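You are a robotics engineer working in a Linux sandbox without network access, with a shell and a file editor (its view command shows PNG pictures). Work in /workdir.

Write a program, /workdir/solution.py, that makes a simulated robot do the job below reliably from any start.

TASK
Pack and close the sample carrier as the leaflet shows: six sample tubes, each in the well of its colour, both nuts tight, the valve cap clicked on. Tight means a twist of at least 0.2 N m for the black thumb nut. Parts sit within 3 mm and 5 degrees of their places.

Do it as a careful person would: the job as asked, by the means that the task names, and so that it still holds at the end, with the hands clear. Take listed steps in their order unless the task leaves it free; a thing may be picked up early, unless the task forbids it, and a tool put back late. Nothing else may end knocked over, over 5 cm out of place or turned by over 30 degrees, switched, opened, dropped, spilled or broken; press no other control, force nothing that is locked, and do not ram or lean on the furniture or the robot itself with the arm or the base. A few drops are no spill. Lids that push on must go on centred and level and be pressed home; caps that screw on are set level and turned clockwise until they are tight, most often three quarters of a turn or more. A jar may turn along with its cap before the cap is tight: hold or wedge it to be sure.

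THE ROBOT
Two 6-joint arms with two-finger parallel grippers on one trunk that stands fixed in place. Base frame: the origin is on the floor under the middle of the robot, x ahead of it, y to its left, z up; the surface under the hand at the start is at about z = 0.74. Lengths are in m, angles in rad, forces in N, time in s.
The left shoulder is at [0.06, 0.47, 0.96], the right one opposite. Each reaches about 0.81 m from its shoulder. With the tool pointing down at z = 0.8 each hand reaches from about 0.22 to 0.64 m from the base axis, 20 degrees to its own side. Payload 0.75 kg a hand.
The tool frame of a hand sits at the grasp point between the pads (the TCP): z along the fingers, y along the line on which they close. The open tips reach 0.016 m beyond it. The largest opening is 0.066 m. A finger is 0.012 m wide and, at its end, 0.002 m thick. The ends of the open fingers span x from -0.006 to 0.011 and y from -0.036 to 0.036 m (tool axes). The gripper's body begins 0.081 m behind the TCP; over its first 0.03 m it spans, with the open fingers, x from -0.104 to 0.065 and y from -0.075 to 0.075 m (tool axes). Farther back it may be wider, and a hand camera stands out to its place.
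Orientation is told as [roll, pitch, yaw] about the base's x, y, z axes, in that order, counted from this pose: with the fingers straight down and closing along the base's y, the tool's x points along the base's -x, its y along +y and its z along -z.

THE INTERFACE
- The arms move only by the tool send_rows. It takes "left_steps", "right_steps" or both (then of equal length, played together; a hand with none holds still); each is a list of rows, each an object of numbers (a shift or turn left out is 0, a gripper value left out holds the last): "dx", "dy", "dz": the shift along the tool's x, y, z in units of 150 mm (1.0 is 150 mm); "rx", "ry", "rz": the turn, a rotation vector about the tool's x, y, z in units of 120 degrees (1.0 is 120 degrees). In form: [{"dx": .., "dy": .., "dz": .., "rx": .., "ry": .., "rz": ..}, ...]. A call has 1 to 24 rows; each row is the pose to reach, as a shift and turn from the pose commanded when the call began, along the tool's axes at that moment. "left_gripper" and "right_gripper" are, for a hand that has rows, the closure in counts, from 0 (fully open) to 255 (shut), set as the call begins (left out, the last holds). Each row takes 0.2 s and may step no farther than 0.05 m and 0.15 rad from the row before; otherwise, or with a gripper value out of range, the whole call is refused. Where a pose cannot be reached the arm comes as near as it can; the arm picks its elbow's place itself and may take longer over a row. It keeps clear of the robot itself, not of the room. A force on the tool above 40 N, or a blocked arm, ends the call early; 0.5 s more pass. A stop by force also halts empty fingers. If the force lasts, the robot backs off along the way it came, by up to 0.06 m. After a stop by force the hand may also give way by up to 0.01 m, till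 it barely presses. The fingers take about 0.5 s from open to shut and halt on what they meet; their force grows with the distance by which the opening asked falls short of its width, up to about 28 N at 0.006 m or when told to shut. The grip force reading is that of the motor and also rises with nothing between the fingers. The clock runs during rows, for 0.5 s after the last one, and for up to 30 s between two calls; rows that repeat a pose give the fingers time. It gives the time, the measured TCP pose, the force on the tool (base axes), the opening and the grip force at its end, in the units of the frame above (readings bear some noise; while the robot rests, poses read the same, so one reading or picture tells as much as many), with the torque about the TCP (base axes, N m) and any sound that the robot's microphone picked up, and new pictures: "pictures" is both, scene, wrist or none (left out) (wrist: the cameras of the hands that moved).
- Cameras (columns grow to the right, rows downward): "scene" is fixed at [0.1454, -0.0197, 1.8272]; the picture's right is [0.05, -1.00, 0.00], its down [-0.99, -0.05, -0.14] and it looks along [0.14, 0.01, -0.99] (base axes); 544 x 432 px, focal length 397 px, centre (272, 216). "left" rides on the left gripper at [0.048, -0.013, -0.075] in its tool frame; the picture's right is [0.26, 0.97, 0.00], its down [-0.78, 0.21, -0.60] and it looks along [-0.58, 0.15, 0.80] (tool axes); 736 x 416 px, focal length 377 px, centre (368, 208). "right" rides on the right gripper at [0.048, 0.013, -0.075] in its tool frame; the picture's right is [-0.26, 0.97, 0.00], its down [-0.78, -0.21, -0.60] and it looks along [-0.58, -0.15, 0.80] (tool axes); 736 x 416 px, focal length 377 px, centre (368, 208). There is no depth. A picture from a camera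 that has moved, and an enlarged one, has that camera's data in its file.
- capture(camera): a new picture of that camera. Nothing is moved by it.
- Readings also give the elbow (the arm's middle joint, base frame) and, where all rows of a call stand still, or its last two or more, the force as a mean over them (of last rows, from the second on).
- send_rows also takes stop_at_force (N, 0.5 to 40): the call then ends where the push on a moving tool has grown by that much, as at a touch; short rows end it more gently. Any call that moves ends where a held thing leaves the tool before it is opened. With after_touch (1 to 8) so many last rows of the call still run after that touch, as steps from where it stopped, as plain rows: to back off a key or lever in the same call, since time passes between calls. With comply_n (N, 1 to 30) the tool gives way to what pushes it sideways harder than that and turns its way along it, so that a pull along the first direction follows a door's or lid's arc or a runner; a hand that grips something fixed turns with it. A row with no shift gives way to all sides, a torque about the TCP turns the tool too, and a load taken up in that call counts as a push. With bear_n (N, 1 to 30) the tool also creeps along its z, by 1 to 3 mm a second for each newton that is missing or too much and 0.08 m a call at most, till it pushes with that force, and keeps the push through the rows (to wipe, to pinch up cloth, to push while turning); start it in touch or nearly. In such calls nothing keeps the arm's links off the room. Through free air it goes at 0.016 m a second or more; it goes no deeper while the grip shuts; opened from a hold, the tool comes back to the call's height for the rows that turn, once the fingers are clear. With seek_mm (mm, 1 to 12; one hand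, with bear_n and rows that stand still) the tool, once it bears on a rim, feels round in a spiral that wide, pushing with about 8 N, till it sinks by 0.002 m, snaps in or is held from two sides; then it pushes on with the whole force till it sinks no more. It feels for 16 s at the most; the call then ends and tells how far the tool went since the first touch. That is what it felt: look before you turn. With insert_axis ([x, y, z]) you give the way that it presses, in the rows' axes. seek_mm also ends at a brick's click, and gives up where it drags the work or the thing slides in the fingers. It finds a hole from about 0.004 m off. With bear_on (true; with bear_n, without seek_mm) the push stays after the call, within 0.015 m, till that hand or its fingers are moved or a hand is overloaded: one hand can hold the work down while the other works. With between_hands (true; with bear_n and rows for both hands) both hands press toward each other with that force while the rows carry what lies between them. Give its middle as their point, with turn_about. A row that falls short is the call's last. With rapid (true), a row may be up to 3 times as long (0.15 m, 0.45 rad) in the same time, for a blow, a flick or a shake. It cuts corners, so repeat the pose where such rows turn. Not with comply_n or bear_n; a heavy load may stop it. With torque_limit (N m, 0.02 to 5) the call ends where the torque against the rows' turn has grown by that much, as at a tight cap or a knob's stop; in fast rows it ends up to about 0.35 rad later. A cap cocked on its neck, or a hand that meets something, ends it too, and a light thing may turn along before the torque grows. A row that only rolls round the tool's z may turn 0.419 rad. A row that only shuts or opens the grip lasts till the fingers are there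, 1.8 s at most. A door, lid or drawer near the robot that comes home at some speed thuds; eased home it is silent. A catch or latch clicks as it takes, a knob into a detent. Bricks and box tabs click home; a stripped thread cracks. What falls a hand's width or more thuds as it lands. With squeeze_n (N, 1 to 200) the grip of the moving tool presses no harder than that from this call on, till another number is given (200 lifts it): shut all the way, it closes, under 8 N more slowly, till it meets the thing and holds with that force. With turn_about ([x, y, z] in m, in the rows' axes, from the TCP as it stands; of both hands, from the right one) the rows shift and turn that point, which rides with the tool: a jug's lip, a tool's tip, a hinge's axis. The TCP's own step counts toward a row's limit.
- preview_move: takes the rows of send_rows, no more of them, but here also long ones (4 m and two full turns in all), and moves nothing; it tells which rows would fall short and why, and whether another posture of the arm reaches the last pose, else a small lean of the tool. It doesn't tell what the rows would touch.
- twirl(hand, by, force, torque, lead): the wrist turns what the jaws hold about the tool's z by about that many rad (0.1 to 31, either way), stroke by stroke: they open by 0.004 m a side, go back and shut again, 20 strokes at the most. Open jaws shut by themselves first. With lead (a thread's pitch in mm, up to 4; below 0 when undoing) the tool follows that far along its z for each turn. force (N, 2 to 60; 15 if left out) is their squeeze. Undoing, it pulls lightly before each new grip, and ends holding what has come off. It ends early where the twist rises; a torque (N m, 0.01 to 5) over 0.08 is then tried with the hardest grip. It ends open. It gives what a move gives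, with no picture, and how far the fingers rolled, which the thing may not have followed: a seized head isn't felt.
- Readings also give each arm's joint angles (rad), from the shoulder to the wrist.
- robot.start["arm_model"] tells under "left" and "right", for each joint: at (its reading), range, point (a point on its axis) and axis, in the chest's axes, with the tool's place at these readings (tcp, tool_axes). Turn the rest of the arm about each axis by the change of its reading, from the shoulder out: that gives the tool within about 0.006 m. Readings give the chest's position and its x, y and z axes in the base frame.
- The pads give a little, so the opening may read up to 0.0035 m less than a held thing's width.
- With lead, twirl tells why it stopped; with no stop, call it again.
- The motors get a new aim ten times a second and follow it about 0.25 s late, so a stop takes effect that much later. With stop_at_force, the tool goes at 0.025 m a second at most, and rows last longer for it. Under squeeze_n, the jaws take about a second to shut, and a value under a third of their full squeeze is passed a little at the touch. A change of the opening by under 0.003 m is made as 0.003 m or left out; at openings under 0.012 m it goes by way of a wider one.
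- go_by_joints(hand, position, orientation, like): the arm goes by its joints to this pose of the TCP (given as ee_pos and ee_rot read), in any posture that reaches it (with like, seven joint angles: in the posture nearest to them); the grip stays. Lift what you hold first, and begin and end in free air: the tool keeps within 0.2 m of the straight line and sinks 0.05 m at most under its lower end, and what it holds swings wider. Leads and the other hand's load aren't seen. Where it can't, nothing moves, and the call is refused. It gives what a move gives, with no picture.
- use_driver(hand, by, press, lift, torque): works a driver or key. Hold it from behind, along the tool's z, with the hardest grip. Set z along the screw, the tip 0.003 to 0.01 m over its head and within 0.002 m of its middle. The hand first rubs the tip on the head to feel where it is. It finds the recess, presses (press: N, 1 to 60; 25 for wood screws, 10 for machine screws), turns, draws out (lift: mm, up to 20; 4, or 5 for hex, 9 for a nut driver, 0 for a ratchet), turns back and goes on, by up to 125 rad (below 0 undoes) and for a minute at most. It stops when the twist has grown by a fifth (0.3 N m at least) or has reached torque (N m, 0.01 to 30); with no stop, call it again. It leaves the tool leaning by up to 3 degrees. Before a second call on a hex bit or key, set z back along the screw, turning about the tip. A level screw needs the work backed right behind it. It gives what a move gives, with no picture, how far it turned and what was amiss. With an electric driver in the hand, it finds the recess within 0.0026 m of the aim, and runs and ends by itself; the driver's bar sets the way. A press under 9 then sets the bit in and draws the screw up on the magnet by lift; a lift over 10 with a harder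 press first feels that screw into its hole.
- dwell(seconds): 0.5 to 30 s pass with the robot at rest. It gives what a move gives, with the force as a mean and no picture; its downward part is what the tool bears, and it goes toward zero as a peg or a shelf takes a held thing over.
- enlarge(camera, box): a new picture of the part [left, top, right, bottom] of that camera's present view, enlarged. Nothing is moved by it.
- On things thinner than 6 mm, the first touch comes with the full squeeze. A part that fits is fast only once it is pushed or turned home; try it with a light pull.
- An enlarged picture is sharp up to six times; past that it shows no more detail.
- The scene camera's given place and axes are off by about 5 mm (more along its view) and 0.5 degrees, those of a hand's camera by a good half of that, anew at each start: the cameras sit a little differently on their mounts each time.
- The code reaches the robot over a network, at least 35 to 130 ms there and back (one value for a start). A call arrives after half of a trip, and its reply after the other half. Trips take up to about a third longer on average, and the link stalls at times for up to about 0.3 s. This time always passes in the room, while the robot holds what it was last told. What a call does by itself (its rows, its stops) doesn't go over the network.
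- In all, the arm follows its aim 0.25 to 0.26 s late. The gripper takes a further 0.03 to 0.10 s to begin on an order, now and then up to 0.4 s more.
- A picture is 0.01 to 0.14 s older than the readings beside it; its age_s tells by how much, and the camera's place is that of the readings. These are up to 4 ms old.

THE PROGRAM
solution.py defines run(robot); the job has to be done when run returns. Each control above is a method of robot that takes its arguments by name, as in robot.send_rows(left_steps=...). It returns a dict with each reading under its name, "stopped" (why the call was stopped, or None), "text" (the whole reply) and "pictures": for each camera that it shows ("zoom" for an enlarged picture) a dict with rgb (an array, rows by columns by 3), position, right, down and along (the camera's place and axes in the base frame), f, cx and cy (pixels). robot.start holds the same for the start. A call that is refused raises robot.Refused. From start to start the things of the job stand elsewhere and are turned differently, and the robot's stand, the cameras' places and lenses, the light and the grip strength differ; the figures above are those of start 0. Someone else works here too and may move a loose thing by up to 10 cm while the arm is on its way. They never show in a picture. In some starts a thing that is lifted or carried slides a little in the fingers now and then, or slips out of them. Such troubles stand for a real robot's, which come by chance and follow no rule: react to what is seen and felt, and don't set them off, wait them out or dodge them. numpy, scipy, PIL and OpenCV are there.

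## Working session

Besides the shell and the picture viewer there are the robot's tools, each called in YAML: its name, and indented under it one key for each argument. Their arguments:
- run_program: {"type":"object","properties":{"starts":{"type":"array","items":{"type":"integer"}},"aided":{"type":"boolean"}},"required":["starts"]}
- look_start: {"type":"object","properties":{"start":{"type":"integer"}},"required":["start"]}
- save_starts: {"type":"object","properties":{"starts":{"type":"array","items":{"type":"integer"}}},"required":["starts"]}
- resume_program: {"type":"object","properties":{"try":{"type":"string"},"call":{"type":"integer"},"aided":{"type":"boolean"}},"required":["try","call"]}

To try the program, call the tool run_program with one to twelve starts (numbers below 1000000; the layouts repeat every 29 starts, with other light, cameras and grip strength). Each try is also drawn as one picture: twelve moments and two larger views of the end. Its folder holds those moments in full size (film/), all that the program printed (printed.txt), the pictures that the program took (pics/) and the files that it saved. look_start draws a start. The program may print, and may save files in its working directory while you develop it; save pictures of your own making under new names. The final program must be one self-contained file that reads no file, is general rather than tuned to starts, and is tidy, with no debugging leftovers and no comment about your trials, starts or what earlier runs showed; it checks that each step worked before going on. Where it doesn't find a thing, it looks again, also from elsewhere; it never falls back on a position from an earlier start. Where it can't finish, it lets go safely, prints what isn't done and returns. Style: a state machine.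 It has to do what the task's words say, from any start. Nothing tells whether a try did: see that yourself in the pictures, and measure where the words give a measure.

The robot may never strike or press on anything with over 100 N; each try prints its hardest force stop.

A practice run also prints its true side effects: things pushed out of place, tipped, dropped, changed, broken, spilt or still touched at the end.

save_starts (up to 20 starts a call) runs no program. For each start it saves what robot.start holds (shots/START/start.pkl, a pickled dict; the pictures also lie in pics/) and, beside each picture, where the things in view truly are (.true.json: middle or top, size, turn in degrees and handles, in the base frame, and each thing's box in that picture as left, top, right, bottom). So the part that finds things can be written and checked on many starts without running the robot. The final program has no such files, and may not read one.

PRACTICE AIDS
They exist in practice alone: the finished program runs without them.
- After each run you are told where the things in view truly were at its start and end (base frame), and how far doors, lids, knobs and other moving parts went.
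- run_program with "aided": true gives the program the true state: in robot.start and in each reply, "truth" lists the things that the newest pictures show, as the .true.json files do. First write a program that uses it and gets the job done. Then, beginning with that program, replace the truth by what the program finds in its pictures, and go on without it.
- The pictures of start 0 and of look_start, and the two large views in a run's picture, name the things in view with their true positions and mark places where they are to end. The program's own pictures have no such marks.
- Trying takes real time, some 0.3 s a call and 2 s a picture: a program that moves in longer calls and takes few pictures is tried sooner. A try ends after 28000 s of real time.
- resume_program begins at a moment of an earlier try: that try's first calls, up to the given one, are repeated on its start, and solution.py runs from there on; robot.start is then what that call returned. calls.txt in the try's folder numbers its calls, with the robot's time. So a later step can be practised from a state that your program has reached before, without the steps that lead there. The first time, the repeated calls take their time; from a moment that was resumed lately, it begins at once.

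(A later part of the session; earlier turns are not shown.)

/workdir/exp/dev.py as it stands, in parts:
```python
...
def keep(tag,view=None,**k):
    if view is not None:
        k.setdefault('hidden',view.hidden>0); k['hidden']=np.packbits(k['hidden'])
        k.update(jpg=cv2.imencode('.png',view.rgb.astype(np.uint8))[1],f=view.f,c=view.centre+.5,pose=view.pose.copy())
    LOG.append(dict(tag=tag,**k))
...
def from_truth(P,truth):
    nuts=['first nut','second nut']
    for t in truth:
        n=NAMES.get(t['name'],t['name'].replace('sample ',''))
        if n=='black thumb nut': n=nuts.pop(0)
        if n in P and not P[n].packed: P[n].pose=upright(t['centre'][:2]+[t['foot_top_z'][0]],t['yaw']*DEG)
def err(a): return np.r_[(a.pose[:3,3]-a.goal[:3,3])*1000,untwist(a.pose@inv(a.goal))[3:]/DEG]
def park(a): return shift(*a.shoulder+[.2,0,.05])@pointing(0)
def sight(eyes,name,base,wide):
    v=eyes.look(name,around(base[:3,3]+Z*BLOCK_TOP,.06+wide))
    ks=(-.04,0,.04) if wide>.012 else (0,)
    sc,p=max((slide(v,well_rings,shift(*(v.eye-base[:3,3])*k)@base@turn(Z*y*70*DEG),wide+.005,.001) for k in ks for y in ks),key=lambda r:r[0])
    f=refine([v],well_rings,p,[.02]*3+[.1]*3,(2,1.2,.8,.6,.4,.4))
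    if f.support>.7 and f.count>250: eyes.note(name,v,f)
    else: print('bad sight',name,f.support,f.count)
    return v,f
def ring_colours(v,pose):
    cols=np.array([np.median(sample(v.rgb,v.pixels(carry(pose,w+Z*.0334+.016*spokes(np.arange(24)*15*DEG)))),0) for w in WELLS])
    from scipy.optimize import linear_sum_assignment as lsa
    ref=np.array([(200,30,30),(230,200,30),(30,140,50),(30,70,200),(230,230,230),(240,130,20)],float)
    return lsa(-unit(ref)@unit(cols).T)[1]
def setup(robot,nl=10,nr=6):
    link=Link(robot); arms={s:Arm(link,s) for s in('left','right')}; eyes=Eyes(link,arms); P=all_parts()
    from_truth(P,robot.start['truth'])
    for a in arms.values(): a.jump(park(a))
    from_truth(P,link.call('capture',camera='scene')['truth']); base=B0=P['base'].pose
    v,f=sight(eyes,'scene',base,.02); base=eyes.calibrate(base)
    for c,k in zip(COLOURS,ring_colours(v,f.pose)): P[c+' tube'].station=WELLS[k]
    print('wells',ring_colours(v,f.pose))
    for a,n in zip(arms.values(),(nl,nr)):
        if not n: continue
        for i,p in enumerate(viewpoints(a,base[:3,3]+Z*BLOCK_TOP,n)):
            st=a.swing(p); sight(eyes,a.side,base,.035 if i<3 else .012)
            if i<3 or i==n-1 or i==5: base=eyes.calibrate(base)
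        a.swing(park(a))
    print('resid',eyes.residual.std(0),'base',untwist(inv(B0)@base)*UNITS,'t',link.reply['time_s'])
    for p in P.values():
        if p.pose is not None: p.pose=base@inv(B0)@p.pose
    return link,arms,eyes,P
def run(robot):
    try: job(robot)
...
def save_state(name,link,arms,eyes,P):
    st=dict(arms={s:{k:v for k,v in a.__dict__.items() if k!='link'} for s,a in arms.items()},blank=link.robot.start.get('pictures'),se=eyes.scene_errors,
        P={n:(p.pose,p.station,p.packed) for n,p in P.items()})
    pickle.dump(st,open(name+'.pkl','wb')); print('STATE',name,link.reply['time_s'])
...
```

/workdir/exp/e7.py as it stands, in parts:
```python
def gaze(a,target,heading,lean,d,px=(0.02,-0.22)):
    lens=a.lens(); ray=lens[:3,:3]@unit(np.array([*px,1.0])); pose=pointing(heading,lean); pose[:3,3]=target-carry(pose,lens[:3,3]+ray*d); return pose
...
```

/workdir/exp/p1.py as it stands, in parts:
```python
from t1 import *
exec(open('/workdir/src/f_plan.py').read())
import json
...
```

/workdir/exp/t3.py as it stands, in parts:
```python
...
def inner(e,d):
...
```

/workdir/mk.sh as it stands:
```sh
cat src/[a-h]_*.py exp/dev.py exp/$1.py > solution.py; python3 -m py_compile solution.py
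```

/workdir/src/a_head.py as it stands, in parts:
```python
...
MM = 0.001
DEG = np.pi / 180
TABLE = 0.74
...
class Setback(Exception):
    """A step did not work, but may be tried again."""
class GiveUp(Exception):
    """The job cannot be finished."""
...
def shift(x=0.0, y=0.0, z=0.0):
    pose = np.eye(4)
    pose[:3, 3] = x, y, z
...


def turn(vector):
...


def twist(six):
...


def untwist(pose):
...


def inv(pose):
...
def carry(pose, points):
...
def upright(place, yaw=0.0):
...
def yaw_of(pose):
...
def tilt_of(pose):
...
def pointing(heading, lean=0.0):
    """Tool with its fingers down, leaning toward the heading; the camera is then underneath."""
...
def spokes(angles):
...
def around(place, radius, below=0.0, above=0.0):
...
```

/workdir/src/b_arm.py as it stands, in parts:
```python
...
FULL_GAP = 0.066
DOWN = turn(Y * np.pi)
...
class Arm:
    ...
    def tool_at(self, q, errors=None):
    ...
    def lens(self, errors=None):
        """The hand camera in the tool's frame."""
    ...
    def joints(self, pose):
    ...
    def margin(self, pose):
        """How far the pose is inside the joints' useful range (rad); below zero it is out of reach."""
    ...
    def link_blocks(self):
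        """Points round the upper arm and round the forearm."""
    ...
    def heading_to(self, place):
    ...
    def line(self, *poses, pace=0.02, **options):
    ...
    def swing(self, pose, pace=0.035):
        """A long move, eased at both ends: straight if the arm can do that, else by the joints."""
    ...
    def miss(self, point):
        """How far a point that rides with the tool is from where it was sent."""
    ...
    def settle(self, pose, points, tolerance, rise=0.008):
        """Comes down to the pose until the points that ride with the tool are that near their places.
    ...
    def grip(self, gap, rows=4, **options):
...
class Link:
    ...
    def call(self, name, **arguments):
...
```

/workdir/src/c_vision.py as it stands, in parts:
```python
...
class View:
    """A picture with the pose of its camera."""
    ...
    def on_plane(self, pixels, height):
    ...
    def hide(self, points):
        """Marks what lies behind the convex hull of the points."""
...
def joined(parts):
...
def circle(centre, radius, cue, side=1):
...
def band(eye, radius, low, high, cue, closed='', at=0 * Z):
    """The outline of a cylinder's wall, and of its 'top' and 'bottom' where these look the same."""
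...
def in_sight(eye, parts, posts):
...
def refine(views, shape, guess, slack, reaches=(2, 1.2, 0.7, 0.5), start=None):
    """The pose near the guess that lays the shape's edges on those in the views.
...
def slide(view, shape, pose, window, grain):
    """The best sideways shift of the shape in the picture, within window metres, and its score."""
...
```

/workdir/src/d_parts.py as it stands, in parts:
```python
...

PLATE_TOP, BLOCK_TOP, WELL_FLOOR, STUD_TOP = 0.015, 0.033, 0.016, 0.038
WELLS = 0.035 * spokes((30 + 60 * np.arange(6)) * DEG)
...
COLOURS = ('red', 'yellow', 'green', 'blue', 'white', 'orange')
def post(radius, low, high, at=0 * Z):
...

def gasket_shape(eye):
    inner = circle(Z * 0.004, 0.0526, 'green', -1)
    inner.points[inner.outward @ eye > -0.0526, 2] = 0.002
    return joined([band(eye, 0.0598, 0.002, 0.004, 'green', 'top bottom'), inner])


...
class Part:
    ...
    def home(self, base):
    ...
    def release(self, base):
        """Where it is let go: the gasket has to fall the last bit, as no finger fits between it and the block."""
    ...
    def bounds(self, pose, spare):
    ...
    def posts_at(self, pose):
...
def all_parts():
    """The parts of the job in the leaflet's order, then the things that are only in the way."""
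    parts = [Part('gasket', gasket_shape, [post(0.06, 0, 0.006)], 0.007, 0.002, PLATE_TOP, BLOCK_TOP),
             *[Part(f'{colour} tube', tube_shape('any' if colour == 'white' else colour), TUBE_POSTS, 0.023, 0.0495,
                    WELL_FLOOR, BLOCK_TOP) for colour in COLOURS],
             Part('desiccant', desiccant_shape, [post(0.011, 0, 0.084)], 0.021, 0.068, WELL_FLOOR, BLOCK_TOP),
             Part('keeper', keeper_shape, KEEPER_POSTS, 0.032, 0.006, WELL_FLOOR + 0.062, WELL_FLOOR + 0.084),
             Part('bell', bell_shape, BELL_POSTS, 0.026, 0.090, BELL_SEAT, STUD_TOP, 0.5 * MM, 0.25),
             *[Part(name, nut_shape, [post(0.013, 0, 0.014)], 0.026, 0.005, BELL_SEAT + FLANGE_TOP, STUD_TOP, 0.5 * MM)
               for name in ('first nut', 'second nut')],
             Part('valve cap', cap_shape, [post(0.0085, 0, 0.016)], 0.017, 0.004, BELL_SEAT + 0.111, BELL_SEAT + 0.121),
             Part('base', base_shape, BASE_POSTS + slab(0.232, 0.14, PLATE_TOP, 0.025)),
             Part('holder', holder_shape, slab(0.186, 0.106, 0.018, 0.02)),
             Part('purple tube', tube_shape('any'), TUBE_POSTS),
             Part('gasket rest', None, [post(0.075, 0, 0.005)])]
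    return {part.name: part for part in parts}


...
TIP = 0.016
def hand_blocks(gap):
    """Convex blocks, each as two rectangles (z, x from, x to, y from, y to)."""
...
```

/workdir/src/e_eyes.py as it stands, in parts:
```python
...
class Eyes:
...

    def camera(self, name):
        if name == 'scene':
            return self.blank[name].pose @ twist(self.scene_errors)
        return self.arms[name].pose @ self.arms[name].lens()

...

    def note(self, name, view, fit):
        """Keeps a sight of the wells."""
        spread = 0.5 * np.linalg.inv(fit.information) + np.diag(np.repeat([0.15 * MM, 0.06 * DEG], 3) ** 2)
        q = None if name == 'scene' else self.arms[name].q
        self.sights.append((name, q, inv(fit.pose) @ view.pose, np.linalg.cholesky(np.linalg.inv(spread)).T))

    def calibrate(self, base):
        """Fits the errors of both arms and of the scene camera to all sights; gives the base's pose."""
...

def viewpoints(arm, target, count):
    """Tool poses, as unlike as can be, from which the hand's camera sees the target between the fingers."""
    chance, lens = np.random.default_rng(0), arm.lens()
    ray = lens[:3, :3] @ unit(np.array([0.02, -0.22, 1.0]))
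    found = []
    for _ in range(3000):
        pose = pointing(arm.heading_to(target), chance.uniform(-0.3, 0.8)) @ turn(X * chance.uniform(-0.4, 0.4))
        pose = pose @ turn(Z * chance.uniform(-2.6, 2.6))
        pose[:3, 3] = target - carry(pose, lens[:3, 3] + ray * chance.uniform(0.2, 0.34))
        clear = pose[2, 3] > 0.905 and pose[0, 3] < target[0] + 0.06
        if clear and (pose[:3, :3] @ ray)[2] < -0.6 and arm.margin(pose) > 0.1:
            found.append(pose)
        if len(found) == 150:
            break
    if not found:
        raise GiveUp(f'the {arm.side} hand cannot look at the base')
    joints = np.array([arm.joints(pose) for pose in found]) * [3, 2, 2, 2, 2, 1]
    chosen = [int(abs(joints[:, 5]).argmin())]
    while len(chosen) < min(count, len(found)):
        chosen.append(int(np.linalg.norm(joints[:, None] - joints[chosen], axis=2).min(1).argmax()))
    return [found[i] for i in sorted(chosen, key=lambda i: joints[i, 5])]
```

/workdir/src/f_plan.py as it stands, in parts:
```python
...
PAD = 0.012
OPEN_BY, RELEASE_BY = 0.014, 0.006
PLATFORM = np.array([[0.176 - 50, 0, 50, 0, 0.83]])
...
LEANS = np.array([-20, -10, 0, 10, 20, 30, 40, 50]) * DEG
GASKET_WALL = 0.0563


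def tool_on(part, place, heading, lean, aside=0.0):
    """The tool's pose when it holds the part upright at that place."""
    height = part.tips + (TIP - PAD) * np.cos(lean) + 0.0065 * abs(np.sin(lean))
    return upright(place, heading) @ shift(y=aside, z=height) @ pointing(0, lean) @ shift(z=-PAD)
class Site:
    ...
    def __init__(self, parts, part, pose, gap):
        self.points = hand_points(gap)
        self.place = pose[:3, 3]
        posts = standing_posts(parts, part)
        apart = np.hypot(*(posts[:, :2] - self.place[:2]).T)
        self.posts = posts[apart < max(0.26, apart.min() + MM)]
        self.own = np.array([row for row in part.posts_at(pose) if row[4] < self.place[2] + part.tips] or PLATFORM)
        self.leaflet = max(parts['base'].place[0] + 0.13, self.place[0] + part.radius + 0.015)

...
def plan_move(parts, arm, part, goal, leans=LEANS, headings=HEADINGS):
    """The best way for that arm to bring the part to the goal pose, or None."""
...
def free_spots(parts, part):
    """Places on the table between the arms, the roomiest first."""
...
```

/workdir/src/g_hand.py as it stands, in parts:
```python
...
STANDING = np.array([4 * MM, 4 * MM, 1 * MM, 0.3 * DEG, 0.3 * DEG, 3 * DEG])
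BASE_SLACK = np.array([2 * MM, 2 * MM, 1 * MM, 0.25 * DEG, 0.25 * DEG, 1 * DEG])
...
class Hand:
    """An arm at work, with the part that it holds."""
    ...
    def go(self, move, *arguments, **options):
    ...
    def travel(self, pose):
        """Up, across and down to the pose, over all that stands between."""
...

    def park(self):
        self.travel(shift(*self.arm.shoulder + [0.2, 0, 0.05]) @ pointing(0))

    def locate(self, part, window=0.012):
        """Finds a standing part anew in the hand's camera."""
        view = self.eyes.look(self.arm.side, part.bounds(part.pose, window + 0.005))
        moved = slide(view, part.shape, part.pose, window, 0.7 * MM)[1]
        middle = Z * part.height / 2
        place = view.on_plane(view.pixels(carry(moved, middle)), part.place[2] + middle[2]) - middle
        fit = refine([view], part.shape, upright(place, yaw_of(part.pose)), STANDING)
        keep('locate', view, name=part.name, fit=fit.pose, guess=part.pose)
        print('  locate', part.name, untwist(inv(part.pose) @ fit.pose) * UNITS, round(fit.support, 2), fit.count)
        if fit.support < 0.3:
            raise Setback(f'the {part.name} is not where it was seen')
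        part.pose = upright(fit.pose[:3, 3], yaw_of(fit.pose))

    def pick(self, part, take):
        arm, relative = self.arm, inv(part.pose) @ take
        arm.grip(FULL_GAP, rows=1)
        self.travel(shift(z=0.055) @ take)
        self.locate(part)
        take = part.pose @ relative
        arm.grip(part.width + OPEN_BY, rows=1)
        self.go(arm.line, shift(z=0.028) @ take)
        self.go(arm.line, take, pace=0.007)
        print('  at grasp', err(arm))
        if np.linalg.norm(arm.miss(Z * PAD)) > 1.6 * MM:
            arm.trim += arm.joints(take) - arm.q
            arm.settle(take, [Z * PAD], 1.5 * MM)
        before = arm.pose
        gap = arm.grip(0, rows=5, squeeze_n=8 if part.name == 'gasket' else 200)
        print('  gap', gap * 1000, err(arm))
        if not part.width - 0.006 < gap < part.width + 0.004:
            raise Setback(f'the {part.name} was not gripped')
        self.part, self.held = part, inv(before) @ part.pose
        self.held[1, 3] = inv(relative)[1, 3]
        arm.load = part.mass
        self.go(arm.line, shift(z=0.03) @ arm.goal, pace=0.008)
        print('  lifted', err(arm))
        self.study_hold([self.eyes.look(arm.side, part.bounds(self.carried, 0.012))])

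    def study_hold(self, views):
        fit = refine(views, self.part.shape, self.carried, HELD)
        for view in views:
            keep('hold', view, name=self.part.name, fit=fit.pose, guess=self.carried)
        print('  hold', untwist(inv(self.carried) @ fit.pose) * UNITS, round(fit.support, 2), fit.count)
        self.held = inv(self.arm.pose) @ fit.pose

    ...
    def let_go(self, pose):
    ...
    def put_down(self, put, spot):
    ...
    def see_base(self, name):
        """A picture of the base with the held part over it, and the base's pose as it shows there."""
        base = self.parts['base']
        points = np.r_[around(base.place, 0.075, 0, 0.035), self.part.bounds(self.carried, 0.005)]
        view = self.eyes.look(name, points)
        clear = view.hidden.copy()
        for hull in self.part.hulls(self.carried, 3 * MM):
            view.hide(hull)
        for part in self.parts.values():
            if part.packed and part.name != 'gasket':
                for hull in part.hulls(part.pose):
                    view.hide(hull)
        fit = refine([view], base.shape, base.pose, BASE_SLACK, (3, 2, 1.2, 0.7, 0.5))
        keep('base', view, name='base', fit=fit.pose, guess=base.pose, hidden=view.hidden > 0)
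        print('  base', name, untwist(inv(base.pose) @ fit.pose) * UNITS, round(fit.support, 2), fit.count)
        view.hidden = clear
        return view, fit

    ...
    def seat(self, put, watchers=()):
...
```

View /workdir/v/sheet0.png

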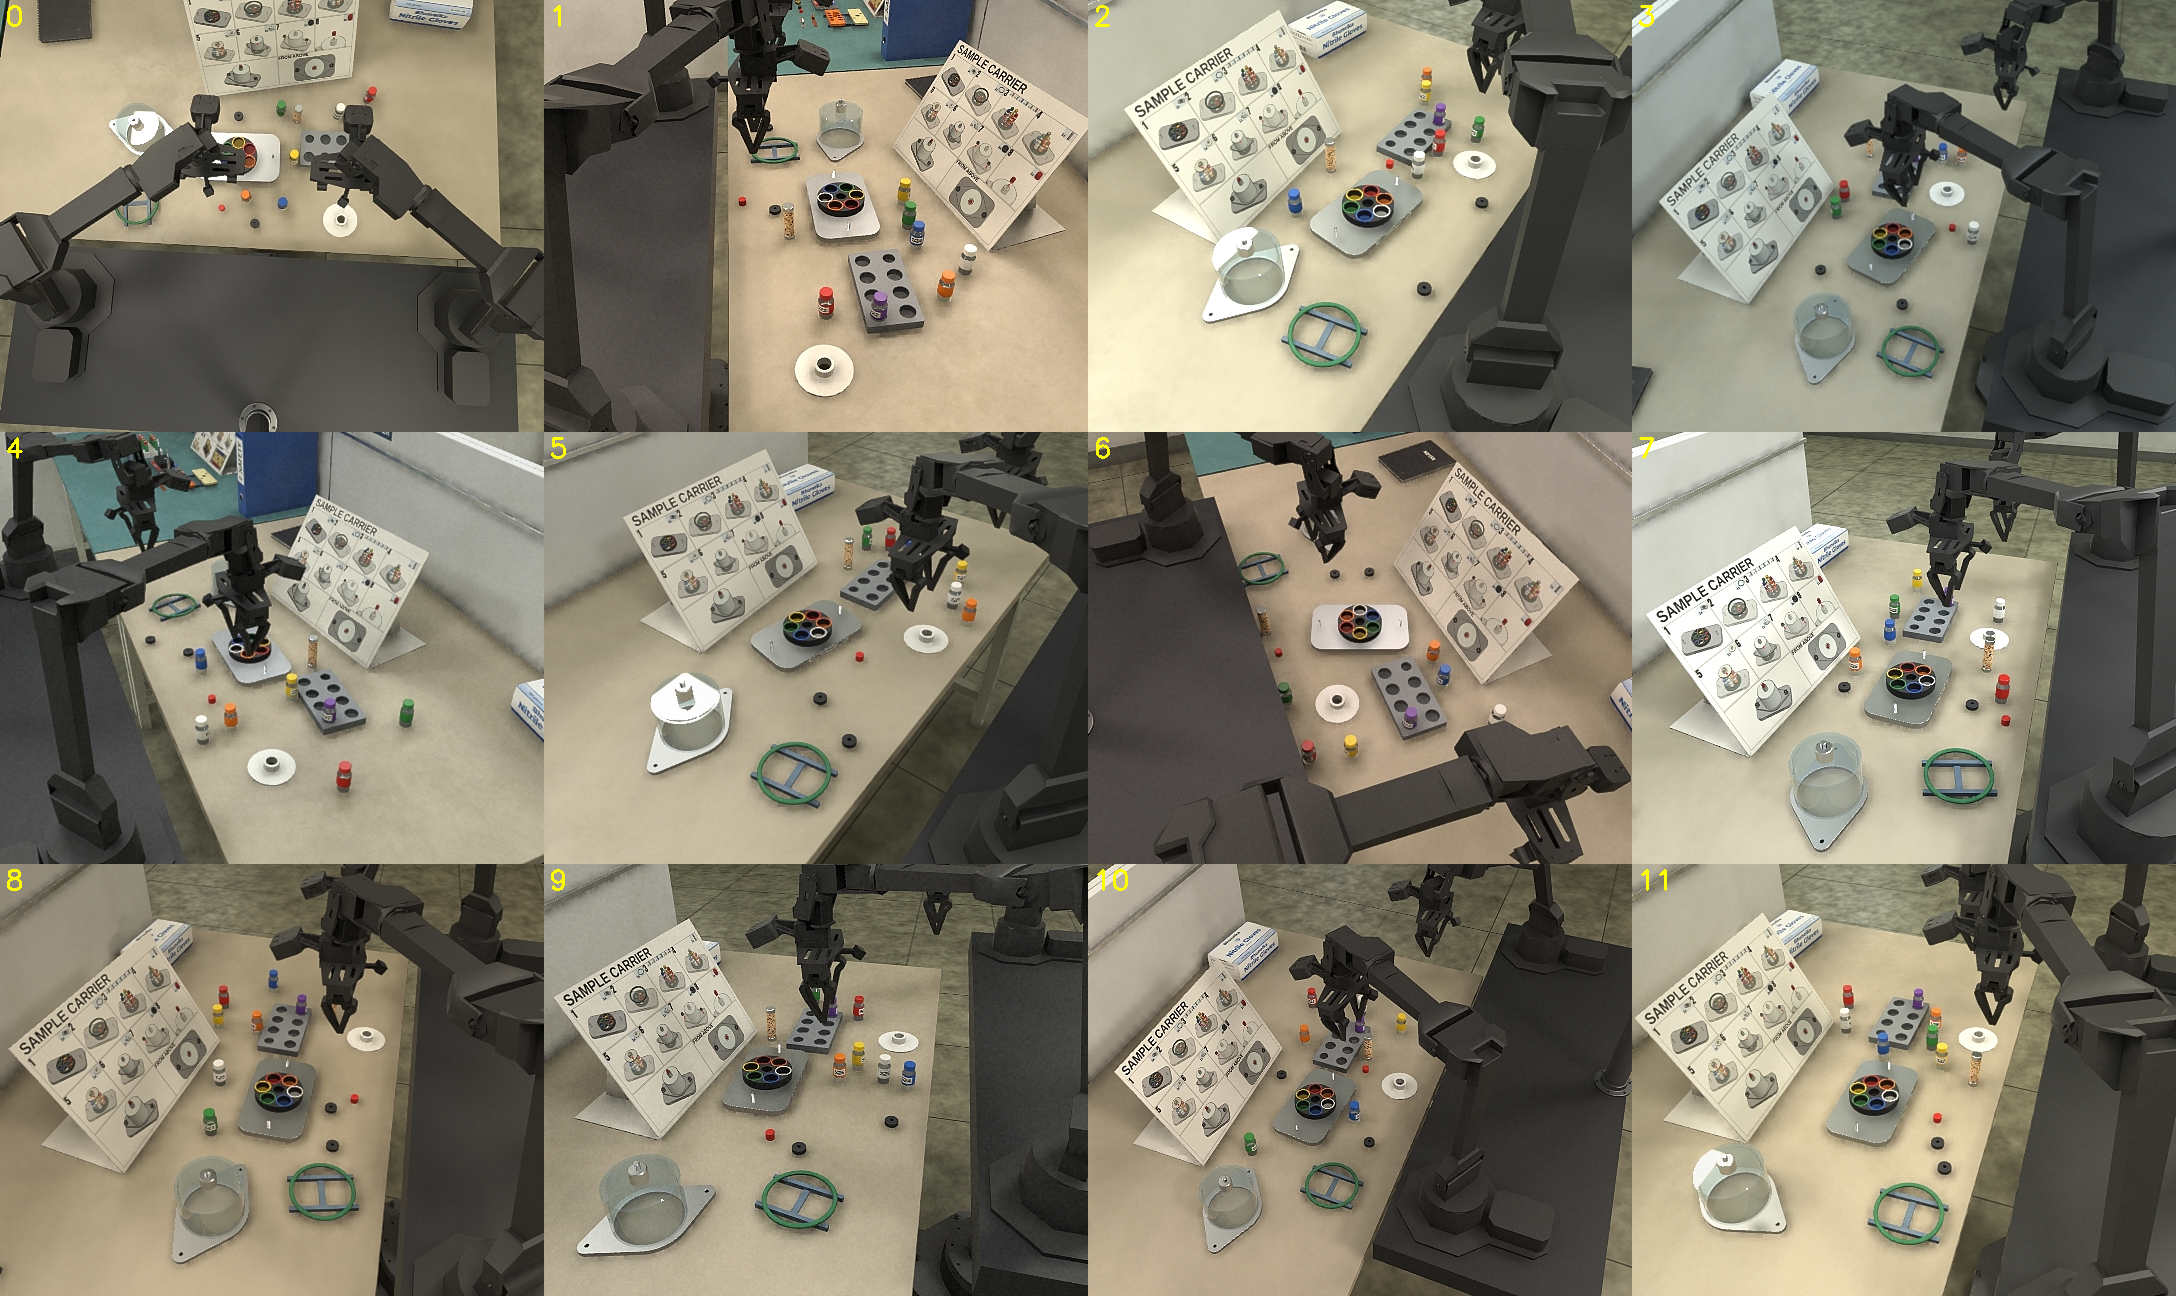

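```bash
cd /workdir; python3 - <<'E'
s=open('src/d_parts.py').read()
s=s.replace("0.015, 0.033, 0.016, 0.038","0.015, 0.033, 0.017, 0.038")
s=s.replace("[post(0.06, 0, 0.006)], 0.007","GASKET_POSTS, 0.007")
s=s.replace("def gasket_shape(eye):\n","GASKET_WALL = 0.0563\nGASKET_POSTS = [post(0.005, 0, 0.006, GASKET_WALL * ray) for ray in spokes(np.arange(48) * 7.5 * DEG)]\n\n\ndef gasket_shape(eye):\n")
s=s.replace("""    inner = circle(Z * 0.004, 0.0526, 'green', -1)
    inner.points[inner.outward @ eye > -0.0526, 2] = 0.002
    return joined([band(eye, 0.0598, 0.002, 0.004, 'green', 'top bottom'), inner])
""","""    inner = circle(Z * 0.0055, 0.0526, 'green', -1)
    inner.points[inner.outward @ eye > -0.0526, 2] = 0.0005
    return joined([band(eye, 0.0598, 0.0005, 0.0055, 'green', 'top bottom'), inner])
""")
s=s.replace("WELL_FLOOR, BLOCK_TOP) for colour","WELL_FLOOR, BLOCK_TOP, 0.9 * MM) for colour")
open('src/d_parts.py','w').write(s)
s=open('src/f_plan.py').read()
s=s.replace("GASKET_WALL = 0.0563\n","")
s=s.replace("""        self.own = np.array([row for row in part.posts_at(pose) if row[4] < self.place[2] + part.tips] or PLATFORM)""","""        self.own = np.array([row for row in part.posts_at(pose) if row[4] < self.place[2] + part.tips] or PLATFORM)""")
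open('src/f_plan.py','w').write(s)

s=open('src/e_eyes.py').read()
a=s.index("    def camera("); b=s.index("    def note(")
s=s[:a]+'''    def camera(self, name, q=None):
        if name == 'scene':
            return self.blank[name].pose @ twist(self.scene_errors)
        arm = self.arms[name]
        return arm.tool_at(arm.q if q is None else q) @ arm.lens()

    def look(self, name, points):
        """A picture of that camera, enlarged so that it just holds the points."""
        whole = self.blank[name]
        pixels = whole.pixels(carry(whole.pose @ inv(self.camera(name)), points))
        low, high = np.clip(pixels.min(0), 0, whole.size), np.clip(pixels.max(0), 0, whole.size)
        size = whole.size * np.clip(((high - low) / whole.size).max(), 1 / 6, 1)
        return self.enlarge(name, np.clip((low + high - size) / 2, 0, whole.size - size), size)

    def enlarge(self, name, corner, size):
        box = np.round(np.r_[corner, corner + size]).astype(int).tolist()
        view = View(self.link.call('enlarge', camera=name, box=box)['pictures']['zoom'], self.camera(name))
        view.source = name, None if name == 'scene' else self.arms[name].q
        for arm in self.arms.values():
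            blocks = carry(arm.pose, hand_blocks(arm.gap))
            for block in blocks[4:] if arm.side == name else [*blocks, *arm.link_blocks()]:
                view.hide(block)
        return view

'''+s[b:]
s=s.replace("def viewpoints(",'''def gaze(arm, target, heading, lean, height, row=-0.3):
    """The tool pose at that height from which the hand's camera sees the target above the fingertips."""
    pose = shift(z=height) @ pointing(heading, lean)
    camera = pose @ arm.lens()
    ray = camera[:3, :3] @ [0.08 * arm.sign, row, 1]
    return shift(*target - camera[:3, 3] - ray * (target[2] - camera[2, 3]) / ray[2]) @ pose


def viewpoints(''')
open('src/e_eyes.py','w').write(s)

s=open('src/g_hand.py').read()
a=s.index("    def park("); b=s.index("    def study_hold(")
s=s[:a]+'''    def park(self):
        self.travel(shift(*self.arm.shoulder + [0.17, 0, 0.05]) @ pointing(0))

    def face(self, target, heading, lean, height):
        """Takes the camera to where it sees the target, as near to the wished pose as the arm can."""
        arm = self.arm
        tries = [(abs(turned) + 2 * abs(leant) + 4 * abs(lifted), gaze(arm, target, heading + turned, lean + leant, height + lifted))
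                 for turned in np.arange(-6, 6) * 30 * DEG for leant in np.arange(-2, 4) * 10 * DEG for lifted in (0, 0.04)]
        tries = [(cost, pose) for cost, pose in tries if arm.margin(pose) > 0.03 and pose[0, 3] < max(target[0], 0.4) + 0.02]
        if not tries:
            raise Setback(f'the {arm.side} hand cannot look there')
        self.travel(min(tries, key=lambda entry: entry[0])[1])

    def watch(self, target):
        """Looks at the target from the side, out of the other arm's way."""
        self.arm.grip(FULL_GAP, rows=1)
        self.face(target, self.arm.heading_to(target) - 15 * DEG * -self.arm.sign, 35 * DEG, target[2] + 0.17)

    def locate(self, part, window, least=0.3):
        """Finds a standing part anew in the hand's camera."""
        view = self.eyes.look(self.arm.side, part.bounds(part.pose, window + 0.005))
        moved = slide(view, part.shape, part.pose, window, 0.7 * MM)[1]
        middle = Z * part.height / 2
        place = view.on_plane(view.pixels(carry(moved, middle)), part.place[2] + middle[2]) - middle
        fit = refine([view], part.shape, upright(place, yaw_of(part.pose)), STANDING)
        keep('locate', view, name=part.name, fit=fit.pose, guess=part.pose)
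        print('  locate', part.name, untwist(inv(part.pose) @ fit.pose) * UNITS, round(fit.support, 2), fit.count)
        if fit.support < least:
            raise Setback(f'the {part.name} is not where it was seen')
        part.pose = upright(fit.pose[:3, 3], yaw_of(fit.pose))

    def pick(self, part, take):
        arm, relative = self.arm, inv(part.pose) @ take
        arm.grip(FULL_GAP, rows=1)
        heading = yaw_of(take @ DOWN)
        self.face(part.place + Z * part.height / 2, heading, 5 * DEG, max(0.885, TABLE + 2 * part.radius + part.height / 2))
        self.locate(part, 0.012)
        arm.grip(part.width + OPEN_BY, rows=1)
        self.travel(shift(z=part.height - part.tips + 0.008) @ part.pose @ relative)
        rough = part.pose
        self.locate(part, 0.003)
        if part.radius > 0.05:
            part.pose = rough
        take = part.pose @ relative
        self.go(arm.line, take, pace=0.006)
        print('  at grasp', err(arm))
        if np.linalg.norm(arm.miss(Z * PAD)) > 2 * MM:
            arm.trim += 0.7 * (arm.joints(take) - arm.q)
            arm.settle(take, [Z * PAD], 1.5 * MM)
        before = arm.pose
        gap = arm.grip(0, rows=5, squeeze_n=8 if part.name == 'gasket' else 200)
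        print('  gap', round(gap * 1000, 1), err(arm))
        if not part.width - 0.006 < gap < part.width + 0.004:
            raise Setback(f'the {part.name} was not gripped')
        self.part, self.held = part, inv(before) @ part.pose
        self.held[1, 3] = inv(relative)[1, 3]
        arm.load = part.mass
        self.go(arm.line, shift(z=0.03) @ arm.goal, pace=0.008)
        print('  lifted', err(arm))

'''+s[b:]
s=s.replace("""        points = np.r_[around(base.place, 0.075, 0, 0.035), self.part.bounds(self.carried, 0.005)]
""","""        points = np.r_[around(base.place, 0.075 if name == self.arm.side else 0.12, 0, 0.035), self.part.bounds(self.carried, 0.005)]
""")
s+='''
    def press_gasket(self, bearing):
        """Pushes the gasket down with the shut fingertips, at that bearing from the block."""
        arm, base, gasket = self.arm, self.parts['base'], self.parts['gasket']
        spot = base.place + 0.0585 * spokes(bearing) + Z * (PLATE_TOP + 0.008)
        tools = [upright(spot, bearing + side) @ pointing(0, lean) @ shift(z=-TIP)
                 for side in (np.pi / 2, -np.pi / 2) for lean in LEANS]
        tool = min(tools, key=lambda tool: 8 * max(0.2 - arm.margin(tool), 0) + tilt_of(tool @ DOWN))
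        arm.grip(0, rows=1)
        self.travel(shift(z=0.02) @ tool)
        self.go(arm.line, shift(z=-0.006) @ tool, pace=0.003)
        print('  pressed', err(arm))
        self.go(arm.line, shift(z=0.03) @ tool)
'''
open('src/g_hand.py','w').write(s)

s=open('exp/dev.py').read()
s=s.replace("""    v,f=sight(eyes,'scene',base,.02); base=eyes.calibrate(base)
    for c,k in zip(COLOURS,ring_colours(v,f.pose)): P[c+' tube'].station=WELLS[k]
    print('wells',ring_colours(v,f.pose))
""","""    views=[]
    for a in arms.values():
        for x in (.24,.35,.46,.57,.68):
            lean=np.arctan2(.45*(x-.24),.4)-20*DEG; p=gaze(a,np.array([x,.13+.29*a.sign,TABLE]),-15*DEG*a.sign,lean,1.07)
            if a.margin(p)<0: print('survey margin',a.margin(p))
            a.swing(p); half=eyes.blank[a.side].size/2
            views+=[eyes.enlarge(a.side,half*[k,0],half) for k in (0,1)]
        a.swing(park(a))
    half=eyes.blank['scene'].size/2
    views+=[eyes.enlarge('scene',half*[i,j],half) for i in (0,1) for j in (0,1)]
    raw=[v.pose for v in views]
""")
s=s.replace("sight(eyes,a.side,base,.035 if i<3 else .012)\n","""v,f=sight(eyes,a.side,base,.045 if i<3 else .012)
            if f.count>450 and f.support>.8:
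                for c,k in zip(COLOURS,ring_colours(v,f.pose)): P[c+' tube'].station=WELLS[k]
""")
s=s.replace("    return link,arms,eyes,P\ndef run","""    for v,r in zip(views,raw):
        v.pose=eyes.camera(*v.source); keep('survey',v,cam=v.source[0],raw=r)
    keep('world',P={n:p.pose for n,p in P.items()})
    return link,arms,eyes,P
def run""")
s=s.replace("[.2,0,.05]","[.17,0,.05]")
s+='''
def truth_again(link,P,HL,HR):
    for H in (HL,HR):
        if H.part: H.part=None; H.arm.load=0
        H.arm.grip(min(H.arm.gap+.01,.066) if H.arm.gap>.003 else .04); H.arm.goal=H.arm.pose; H.arm.line(shift(z=.05)@H.arm.pose); H.park()
    t=link.call('capture',camera='scene')['truth']; old=P['base'].pose; from_truth(P,t); B0=P['base'].pose; P['base'].pose=old
    for x in t:
        if x['tilt']>20: raise GiveUp('lying '+x['name'])
def bring(part,P,HL,HR,watch=False,H=None):
    L,R=HL.arm,HR.arm; goal=part.release(P['base'].pose); p=plan_move(P,L,part,goal)
    print('==',part.name,L.link.reply['time_s'])
    if not p or p.cost>2.5:
        for spot in free_spots(P,part):
            r=plan_move(P,R,part,shift(*spot))
            if not r: continue
            HL.park(); HR.pick(part,r.take); HR.put_down(r.put,spot); HR.park()
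            p=plan_move(P,L,part,goal); break
    print('  plan lean',round(np.arcsin(-p.take[2,0])/DEG),round(p.cost,1))
    if watch: HR.watch(P['base'].place+Z*.03)
    HL.pick(part,p.take); HL.seat(p.put,('right',) if watch else ()); HL.let_go(part.home(P['base'].pose)); part.packed=True
    if part.name=='gasket':
        for k in range(4):
            v=HL.eyes.look('right',around(P['base'].place,.09,0,.06)); b=refine([v],base_shape,P['base'].pose,BASE_SLACK).pose
            shape=lambda eye:in_sight(eye,[band(eye,.0598,.0005,.0055,'green','top bottom')],[post(.051,-.01,.008)])
            f=max((refine([v],shape,part.home(b)@shift(z=h)@turn(spokes(a)*h/.07),[.5*MM,.5*MM,5*MM,.1,.1,.01]) for h in (0,.005,.009) for a in (np.arange(6)*60*DEG if h else [0])),key=lambda f:f.support)
            rel=inv(part.home(b))@f.pose; keep('after',v,name='gasket',fit=f.pose); top=rel[2,3]+.056*tilt_of(rel); print('  gasket',rel[2,3]*1000,tilt_of(rel)/DEG,f.support,f.count)
            if top<.003: break
            HL.press_gasket(np.arctan2(-f.pose[1,2],-f.pose[0,2]))
    if watch:
        keep('after',HL.eyes.look('right',around(P['base'].place,.12,0,.06)),name=part.name,fit=part.pose); HR.park()
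'''
open('exp/dev.py','w').write(s)
E
cat > exp/e9.py <<'E'
def job(robot):
    link,arms,eyes,P=setup(robot); HL,HR=(Hand(a,eyes,P) for a in arms.values())
    try:
        for part in list(P.values())[:10]:
            if part.name in('gasket','red tube','keeper','bell'): save_state(part.name.split()[0],link,arms,eyes,P)
            for k in range(3):
                try: bring(part,P,HL,HR,part.name in('bell','gasket')); break
                except Setback as e:
                    print('SETBACK',e)
                    if 'go in' in str(e): return
                    truth_again(link,P,HL,HR)
        HL.park(); HR.park(); save_state('nut',link,arms,eyes,P)
    except GiveUp as e: print('GIVEUP',e)
    print(' '*1500)
E
sh mk.sh e9
```

```text
(no output)
```

run_program:
  starts: [2,7,13]
  aided: true

```text
start 2: the program ran to its end; ended at 472 s after 297 calls; force stops 0; side effects: none; picture: runs/016_start2/film.png
truly, at the start (base frame, m): carrier base middle [0.438, 0.201, 0.759], turned -96.0 degrees; gasket ring middle [0.337, 0.475, 0.753], turned -78.0 degrees; desiccant cartridge middle [0.579, 0.136, 0.782], turned -150.0 degrees; keeper disc middle [0.328, -0.059, 0.75], turned -90.0 degrees; carrier bell middle [0.509, 0.46, 0.801], turned -96.0 degrees; red sample tube middle [0.414, -0.047, 0.771], turned 127.0 degrees; yellow sample tube middle [0.538, -0.202, 0.771], turned 164.0 degrees; green sample tube middle [0.365, -0.142, 0.771], turned 139.0 degrees; blue sample tube middle [0.556, 0.283, 0.771], turned 38.0 degrees; white sample tube middle [0.414, 0.044, 0.771], turned 122.0 degrees; orange sample tube middle [0.567, -0.258, 0.771], turned 122.0 degrees; black thumb nut middle [0.248, 0.302, 0.747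], turned 139.0 degrees; black thumb nut middle [0.26, 0.048, 0.747], turned -140.0 degrees; valve cap middle [0.48, 0.052, 0.748], turned 25.0 degrees; purple sample tube middle [0.459, -0.131, 0.775], turned -61.0 degrees; sample holder middle [0.485, -0.065, 0.749], turned -90.0 degrees
truly, at the end (base frame, m): carrier base middle [0.438, 0.201, 0.759], turned -96.0 degrees; gasket ring middle [0.437, 0.201, 0.758], turned -102.0 degrees; desiccant cartridge middle [0.521, 0.208, 0.751], turned 170.0 degrees; keeper disc middle [0.328, -0.059, 0.75], turned -90.0 degrees; carrier bell middle [0.509, 0.46, 0.801], turned -96.0 degrees; red sample tube middle [0.452, 0.168, 0.788], turned 134.0 degrees; green sample tube middle [0.459, 0.229, 0.788], turned 89.0 degrees; blue sample tube middle [0.424, 0.232, 0.788], turned 38.0 degrees; white sample tube middle [0.403, 0.204, 0.788], turned -168.0 degrees; black thumb nut middle [0.248, 0.302, 0.747], turned 139.0 degrees; black thumb nut middle [0.26, 0.048, 0.747], turned -140.0 degrees; valve cap middle [0.48, 0.052, 0.748], turned 25.0 degrees; gasket rest middle [0.335, 0.474, 0.745], turned -77.0 degrees
grasp [ 0.39  0.31 -1.03  0.05  0.32 -0.15]
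  gap 21.4 [ 0.64  0.   -1.24 -0.12  0.21 -0.14]
  lifted [ 0.98 -0.09 -0.27 -0.19  0.05 -0.22]
  base left [ 1.36 -1.22  1.02  0.02  0.08  0.06] 0.64 39
  hold [ 0.21  0.06 -0.23  0.11  0.19  0.  ] 0.76 83
   settle [ 0.49  0.82 -0.54] [ 0.82  0.96  0.47  2.84 -0.88  0.62]
   settle [-0.44 -0.33 -0.49] [-1.07  0.83  0.46 -0.13 -0.84 -2.38]
  entering [1.4  0.23 3.01] [ 1.18  0.44  3.   -0.19 -0.18  0.29]
  home [1.11 0.64 1.9 ] [ 1.11  0.77  1.9  -0.13  0.    0.41]
== desiccant 444.3
  plan lean 20 0.6
  locate desiccant [-0.23 -1.32  1.1  -0.03  0.05 -0.  ] 0.6 177
  locate desiccant [ 0.71 -0.24  0.08 -0.2  -0.24 -0.01] 0.62 117
  at grasp [-0.12  0.99 -1.24  0.26 -0.02 -0.18]
  gap 20.5 [-0.15  1.07 -1.44  0.18  0.05 -0.11]
  lifted [ 0.83  0.81 -0.08  0.01 -0.18  0.09]
SETBACK the left arm was stopped: stopped in row 1 (left hand): the held thing left the tool; the commanded pose is now the measured one
GIVEUP lying desiccant cartridge

start 7: the program ran to its end; ended at 607 s after 378 calls; force stops 0; side effects: none; picture: runs/016_start7/film.png
truly, at the start (base frame, m): carrier base middle [0.455, 0.162, 0.759], turned -91.0 degrees; gasket ring middle [0.304, 0.37, 0.753], turned -72.0 degrees; desiccant cartridge middle [0.314, 0.046, 0.782], turned 43.0 degrees; keeper disc middle [0.329, -0.078, 0.75], turned 10.0 degrees; carrier bell middle [0.502, 0.466, 0.801], turned -72.0 degrees; red sample tube middle [0.267, 0.141, 0.771], turned 61.0 degrees; yellow sample tube middle [0.568, -0.262, 0.771], turned 41.0 degrees; green sample tube middle [0.581, -0.104, 0.771], turned 173.0 degrees; blue sample tube middle [0.553, 0.012, 0.771], turned 2.0 degrees; white sample tube middle [0.323, -0.168, 0.771], turned -4.0 degrees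; orange sample tube middle [0.586, 0.146, 0.771], turned 177.0 degrees; black thumb nut middle [0.586, 0.209, 0.747], turned 39.0 degrees; black thumb nut middle [0.319, 0.182, 0.747], turned 170.0 degrees; valve cap middle [0.248, 0.205, 0.748], turned 6.0 degrees; purple sample tube middle [0.459, -0.181, 0.775], turned -61.0 degrees; sample holder middle [0.485, -0.115, 0.749], turned -90.0 degrees
truly, at the end (base frame, m): carrier base middle [0.455, 0.162, 0.759], turned -91.0 degrees; gasket ring middle [0.455, 0.162, 0.758], turned -76.0 degrees; desiccant cartridge middle [0.455, 0.162, 0.799], turned 73.0 degrees; keeper disc middle [0.455, 0.161, 0.829], turned 41.0 degrees; carrier bell middle [0.455, 0.161, 0.821], turned -91.0 degrees; red sample tube middle [0.471, 0.132, 0.788], turned 81.0 degrees; yellow sample tube middle [0.49, 0.161, 0.788], turned 41.0 degrees; green sample tube middle [0.473, 0.192, 0.788], turned -138.0 degrees; blue sample tube middle [0.438, 0.193, 0.788], turned 42.0 degrees; white sample tube middle [0.42, 0.163, 0.788], turned 106.0 degrees; orange sample tube middle [0.437, 0.133, 0.788], turned 164.0 degrees; black thumb nut middle [0.586, 0.209, 0.747], turned 39.0 degrees; black thumb nut middle [0.319, 0.182, 0.747], turned 170.0 degrees; gasket rest middle [0.302, 0.371, 0.745], turned -75.0 degrees; purple sample tube middle [0.459, -0.181, 0.775], turned -61.0 degrees
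0.01  0.    0.    0.  ] 1.0 1
  hold [-0.16  1.18  0.24  0.56 -0.05 -0.04] 0.49 585
   settle [-1.71  0.57 -4.16] [-2.93  6.93  0.01  3.47  1.41 -3.92]
   settle [-1.13  0.17 -2.6 ] [-0.72  3.22  3.08 -0.45 -3.36  1.08]
   settle [-1.58 -0.25 -0.44] [-1.67  0.88 -0.98 -1.1   4.1   0.08]
   settle [-0.64 -0.63  0.36] [-0.86 -1.08  1.1  -1.5  -0.86  1.08]
   settle [-0.02  0.24 -1.71] [-0.42  5.   -3.91  1.65  2.73  0.08]
  entering [ 1.02 -0.37  4.36] [ 0.75 -0.24  4.25 -0.07 -0.18 -0.04]
  base right [ 0.14  0.3  -1.06  0.   -0.02  0.05] 0.86 142
  base left [0. 0. 0. 0. 0. 0.] 0.0 0
  hold [ 0.58 -0.66 -0.09 -0.41 -0.16  0.19] 0.47 596
   settle [ 0.64  0.7  -0.73] [ 0.72  0.81  0.85  2.18 -1.73 -0.7 ]
   settle [-0.67 -0.57  0.25] [-0.84 -1.58  2.49 -1.67 -1.84 -0.7 ]
   settle [ 0.52 -0.02  0.68] [ 1.3   1.31 -4.78 -1.62  4.64  1.3 ]
  entering [-0.85 -0.45  0.56] [-0.45 -0.38  0.5  -0.03  0.16 -0.06]
  home [-0.4  -0.65  3.5 ] [ 0.16 -0.72  3.55  0.03  0.19 -0.12]
STATE nut 606.9

start 13: the program ran to its end; ended at 609 s after 384 calls; force stops 0; side effects: none; picture: runs/016_start13/film.png
truly, at the start (base frame, m): carrier base middle [0.45, 0.14, 0.759], turned -90.0 degrees; gasket ring middle [0.318, 0.385, 0.753], turned -91.0 degrees; desiccant cartridge middle [0.331, 0.082, 0.782], turned 95.0 degrees; keeper disc middle [0.316, -0.115, 0.75], turned -123.0 degrees; carrier bell middle [0.515, 0.487, 0.801], turned -177.0 degrees; red sample tube middle [0.633, -0.215, 0.771], turned -90.0 degrees; yellow sample tube middle [0.559, 0.226, 0.771], turned -124.0 degrees; green sample tube middle [0.318, 0.001, 0.771], turned 164.0 degrees; white sample tube middle [0.579, 0.039, 0.771], turned 44.0 degrees; orange sample tube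 middle [0.588, -0.02, 0.771], turned -24.0 degrees; black thumb nut middle [0.32, 0.147, 0.747], turned -118.0 degrees; black thumb nut middle [0.458, 0.334, 0.747], turned -119.0 degrees; valve cap middle [0.52, 0.305, 0.748], turned 40.0 degrees; sample holder middle [0.485, -0.115, 0.749], turned -90.0 degrees; purple sample tube middle [0.459, -0.181, 0.775], turned -61.0 degrees; gasket rest middle [0.318, 0.385, 0.745], turned -91.0 degrees
truly, at the end (base frame, m): carrier base middle [0.45, 0.14, 0.759], turned -90.0 degrees; gasket ring middle [0.45, 0.14, 0.758], turned -124.0 degrees; desiccant cartridge middle [0.45, 0.14, 0.799], turned 125.0 degrees; keeper disc middle [0.45, 0.14, 0.828], turned -114.0 degrees; carrier bell middle [0.45, 0.14, 0.821], turned 90.0 degrees; red sample tube middle [0.468, 0.11, 0.788], turned -37.0 degrees; yellow sample tube middle [0.484, 0.14, 0.788], turned 176.0 degrees; blue sample tube middle [0.432, 0.171, 0.788], turned 18.0 degrees; white sample tube middle [0.415, 0.14, 0.788], turned 154.0 degrees; orange sample tube middle [0.433, 0.11, 0.788], turned -43.0 degrees; black thumb nut middle [0.32, 0.147, 0.747], turned -118.0 degrees; black thumb nut middle [0.458, 0.334, 0.747], turned -119.0 degrees; valve cap middle [0.52, 0.305, 0.748], turned 40.0 degrees; gasket rest middle [0.316, 0.386, 0.745], turned -94.0 degrees; purple sample tube middle [0.459, -0.181, 0.775], turned -61.0 degrees
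9] [ 0.24 -0.8   3.23 -0.48 -0.3   0.43]
STATE bell 553.2
== bell 553.2
  plan lean 10 0.8
  locate bell [-0.19 -0.5  -0.14 -0.05  0.14  0.07] 0.81 405
  locate bell [ 0.3   0.11  0.2  -0.11  0.16  0.1 ] 0.7 225
  at grasp [-2.15  0.98 -0.4   0.1   0.06  0.28]
   settle [-0.17 -1.17 -0.17] [-3.75  0.09  0.63  3.42 -0.   -5.  ]
  gap 27.5 [ 0.22 -1.24 -0.38  0.1  -0.18 -0.07]
  lifted [-0.67 -2.69 -3.31 -0.24  0.58 -0.32]
  base right [-0.52  0.53 -1.13  0.17  0.11 -0.14] 0.89 121
  base left [0. 0. 0. 0. 0. 0.] 0.0 0
  hold [ 0.23 -0.48  0.06 -0.11  0.   -0.04] 0.46 588
   settle [-1.94  1.23 -2.61] [-3.13  2.91  5.82  5.28 -2.83 -5.7 ]
   settle [-1.47  0.92 -0.55] [-0.12 -0.03  2.4  -0.72  2.84  1.3 ]
   settle [-0.24  1.39 -0.1 ] [ 2.96 -2.08  3.76 -3.35  1.12  8.3 ]
   settle [-0.1  -0.03 -2.27] [-0.89  6.69 -2.8   1.71 -0.47 -2.7 ]
  entering [-0.42  0.22 -0.27] [-0.34 -0.09 -0.54  0.16  0.01  0.04]
  home [ 0.41 -1.33  3.27] [ 0.08 -1.22  3.35 -0.06 -0.24  0.08]
STATE nut 609.3
```

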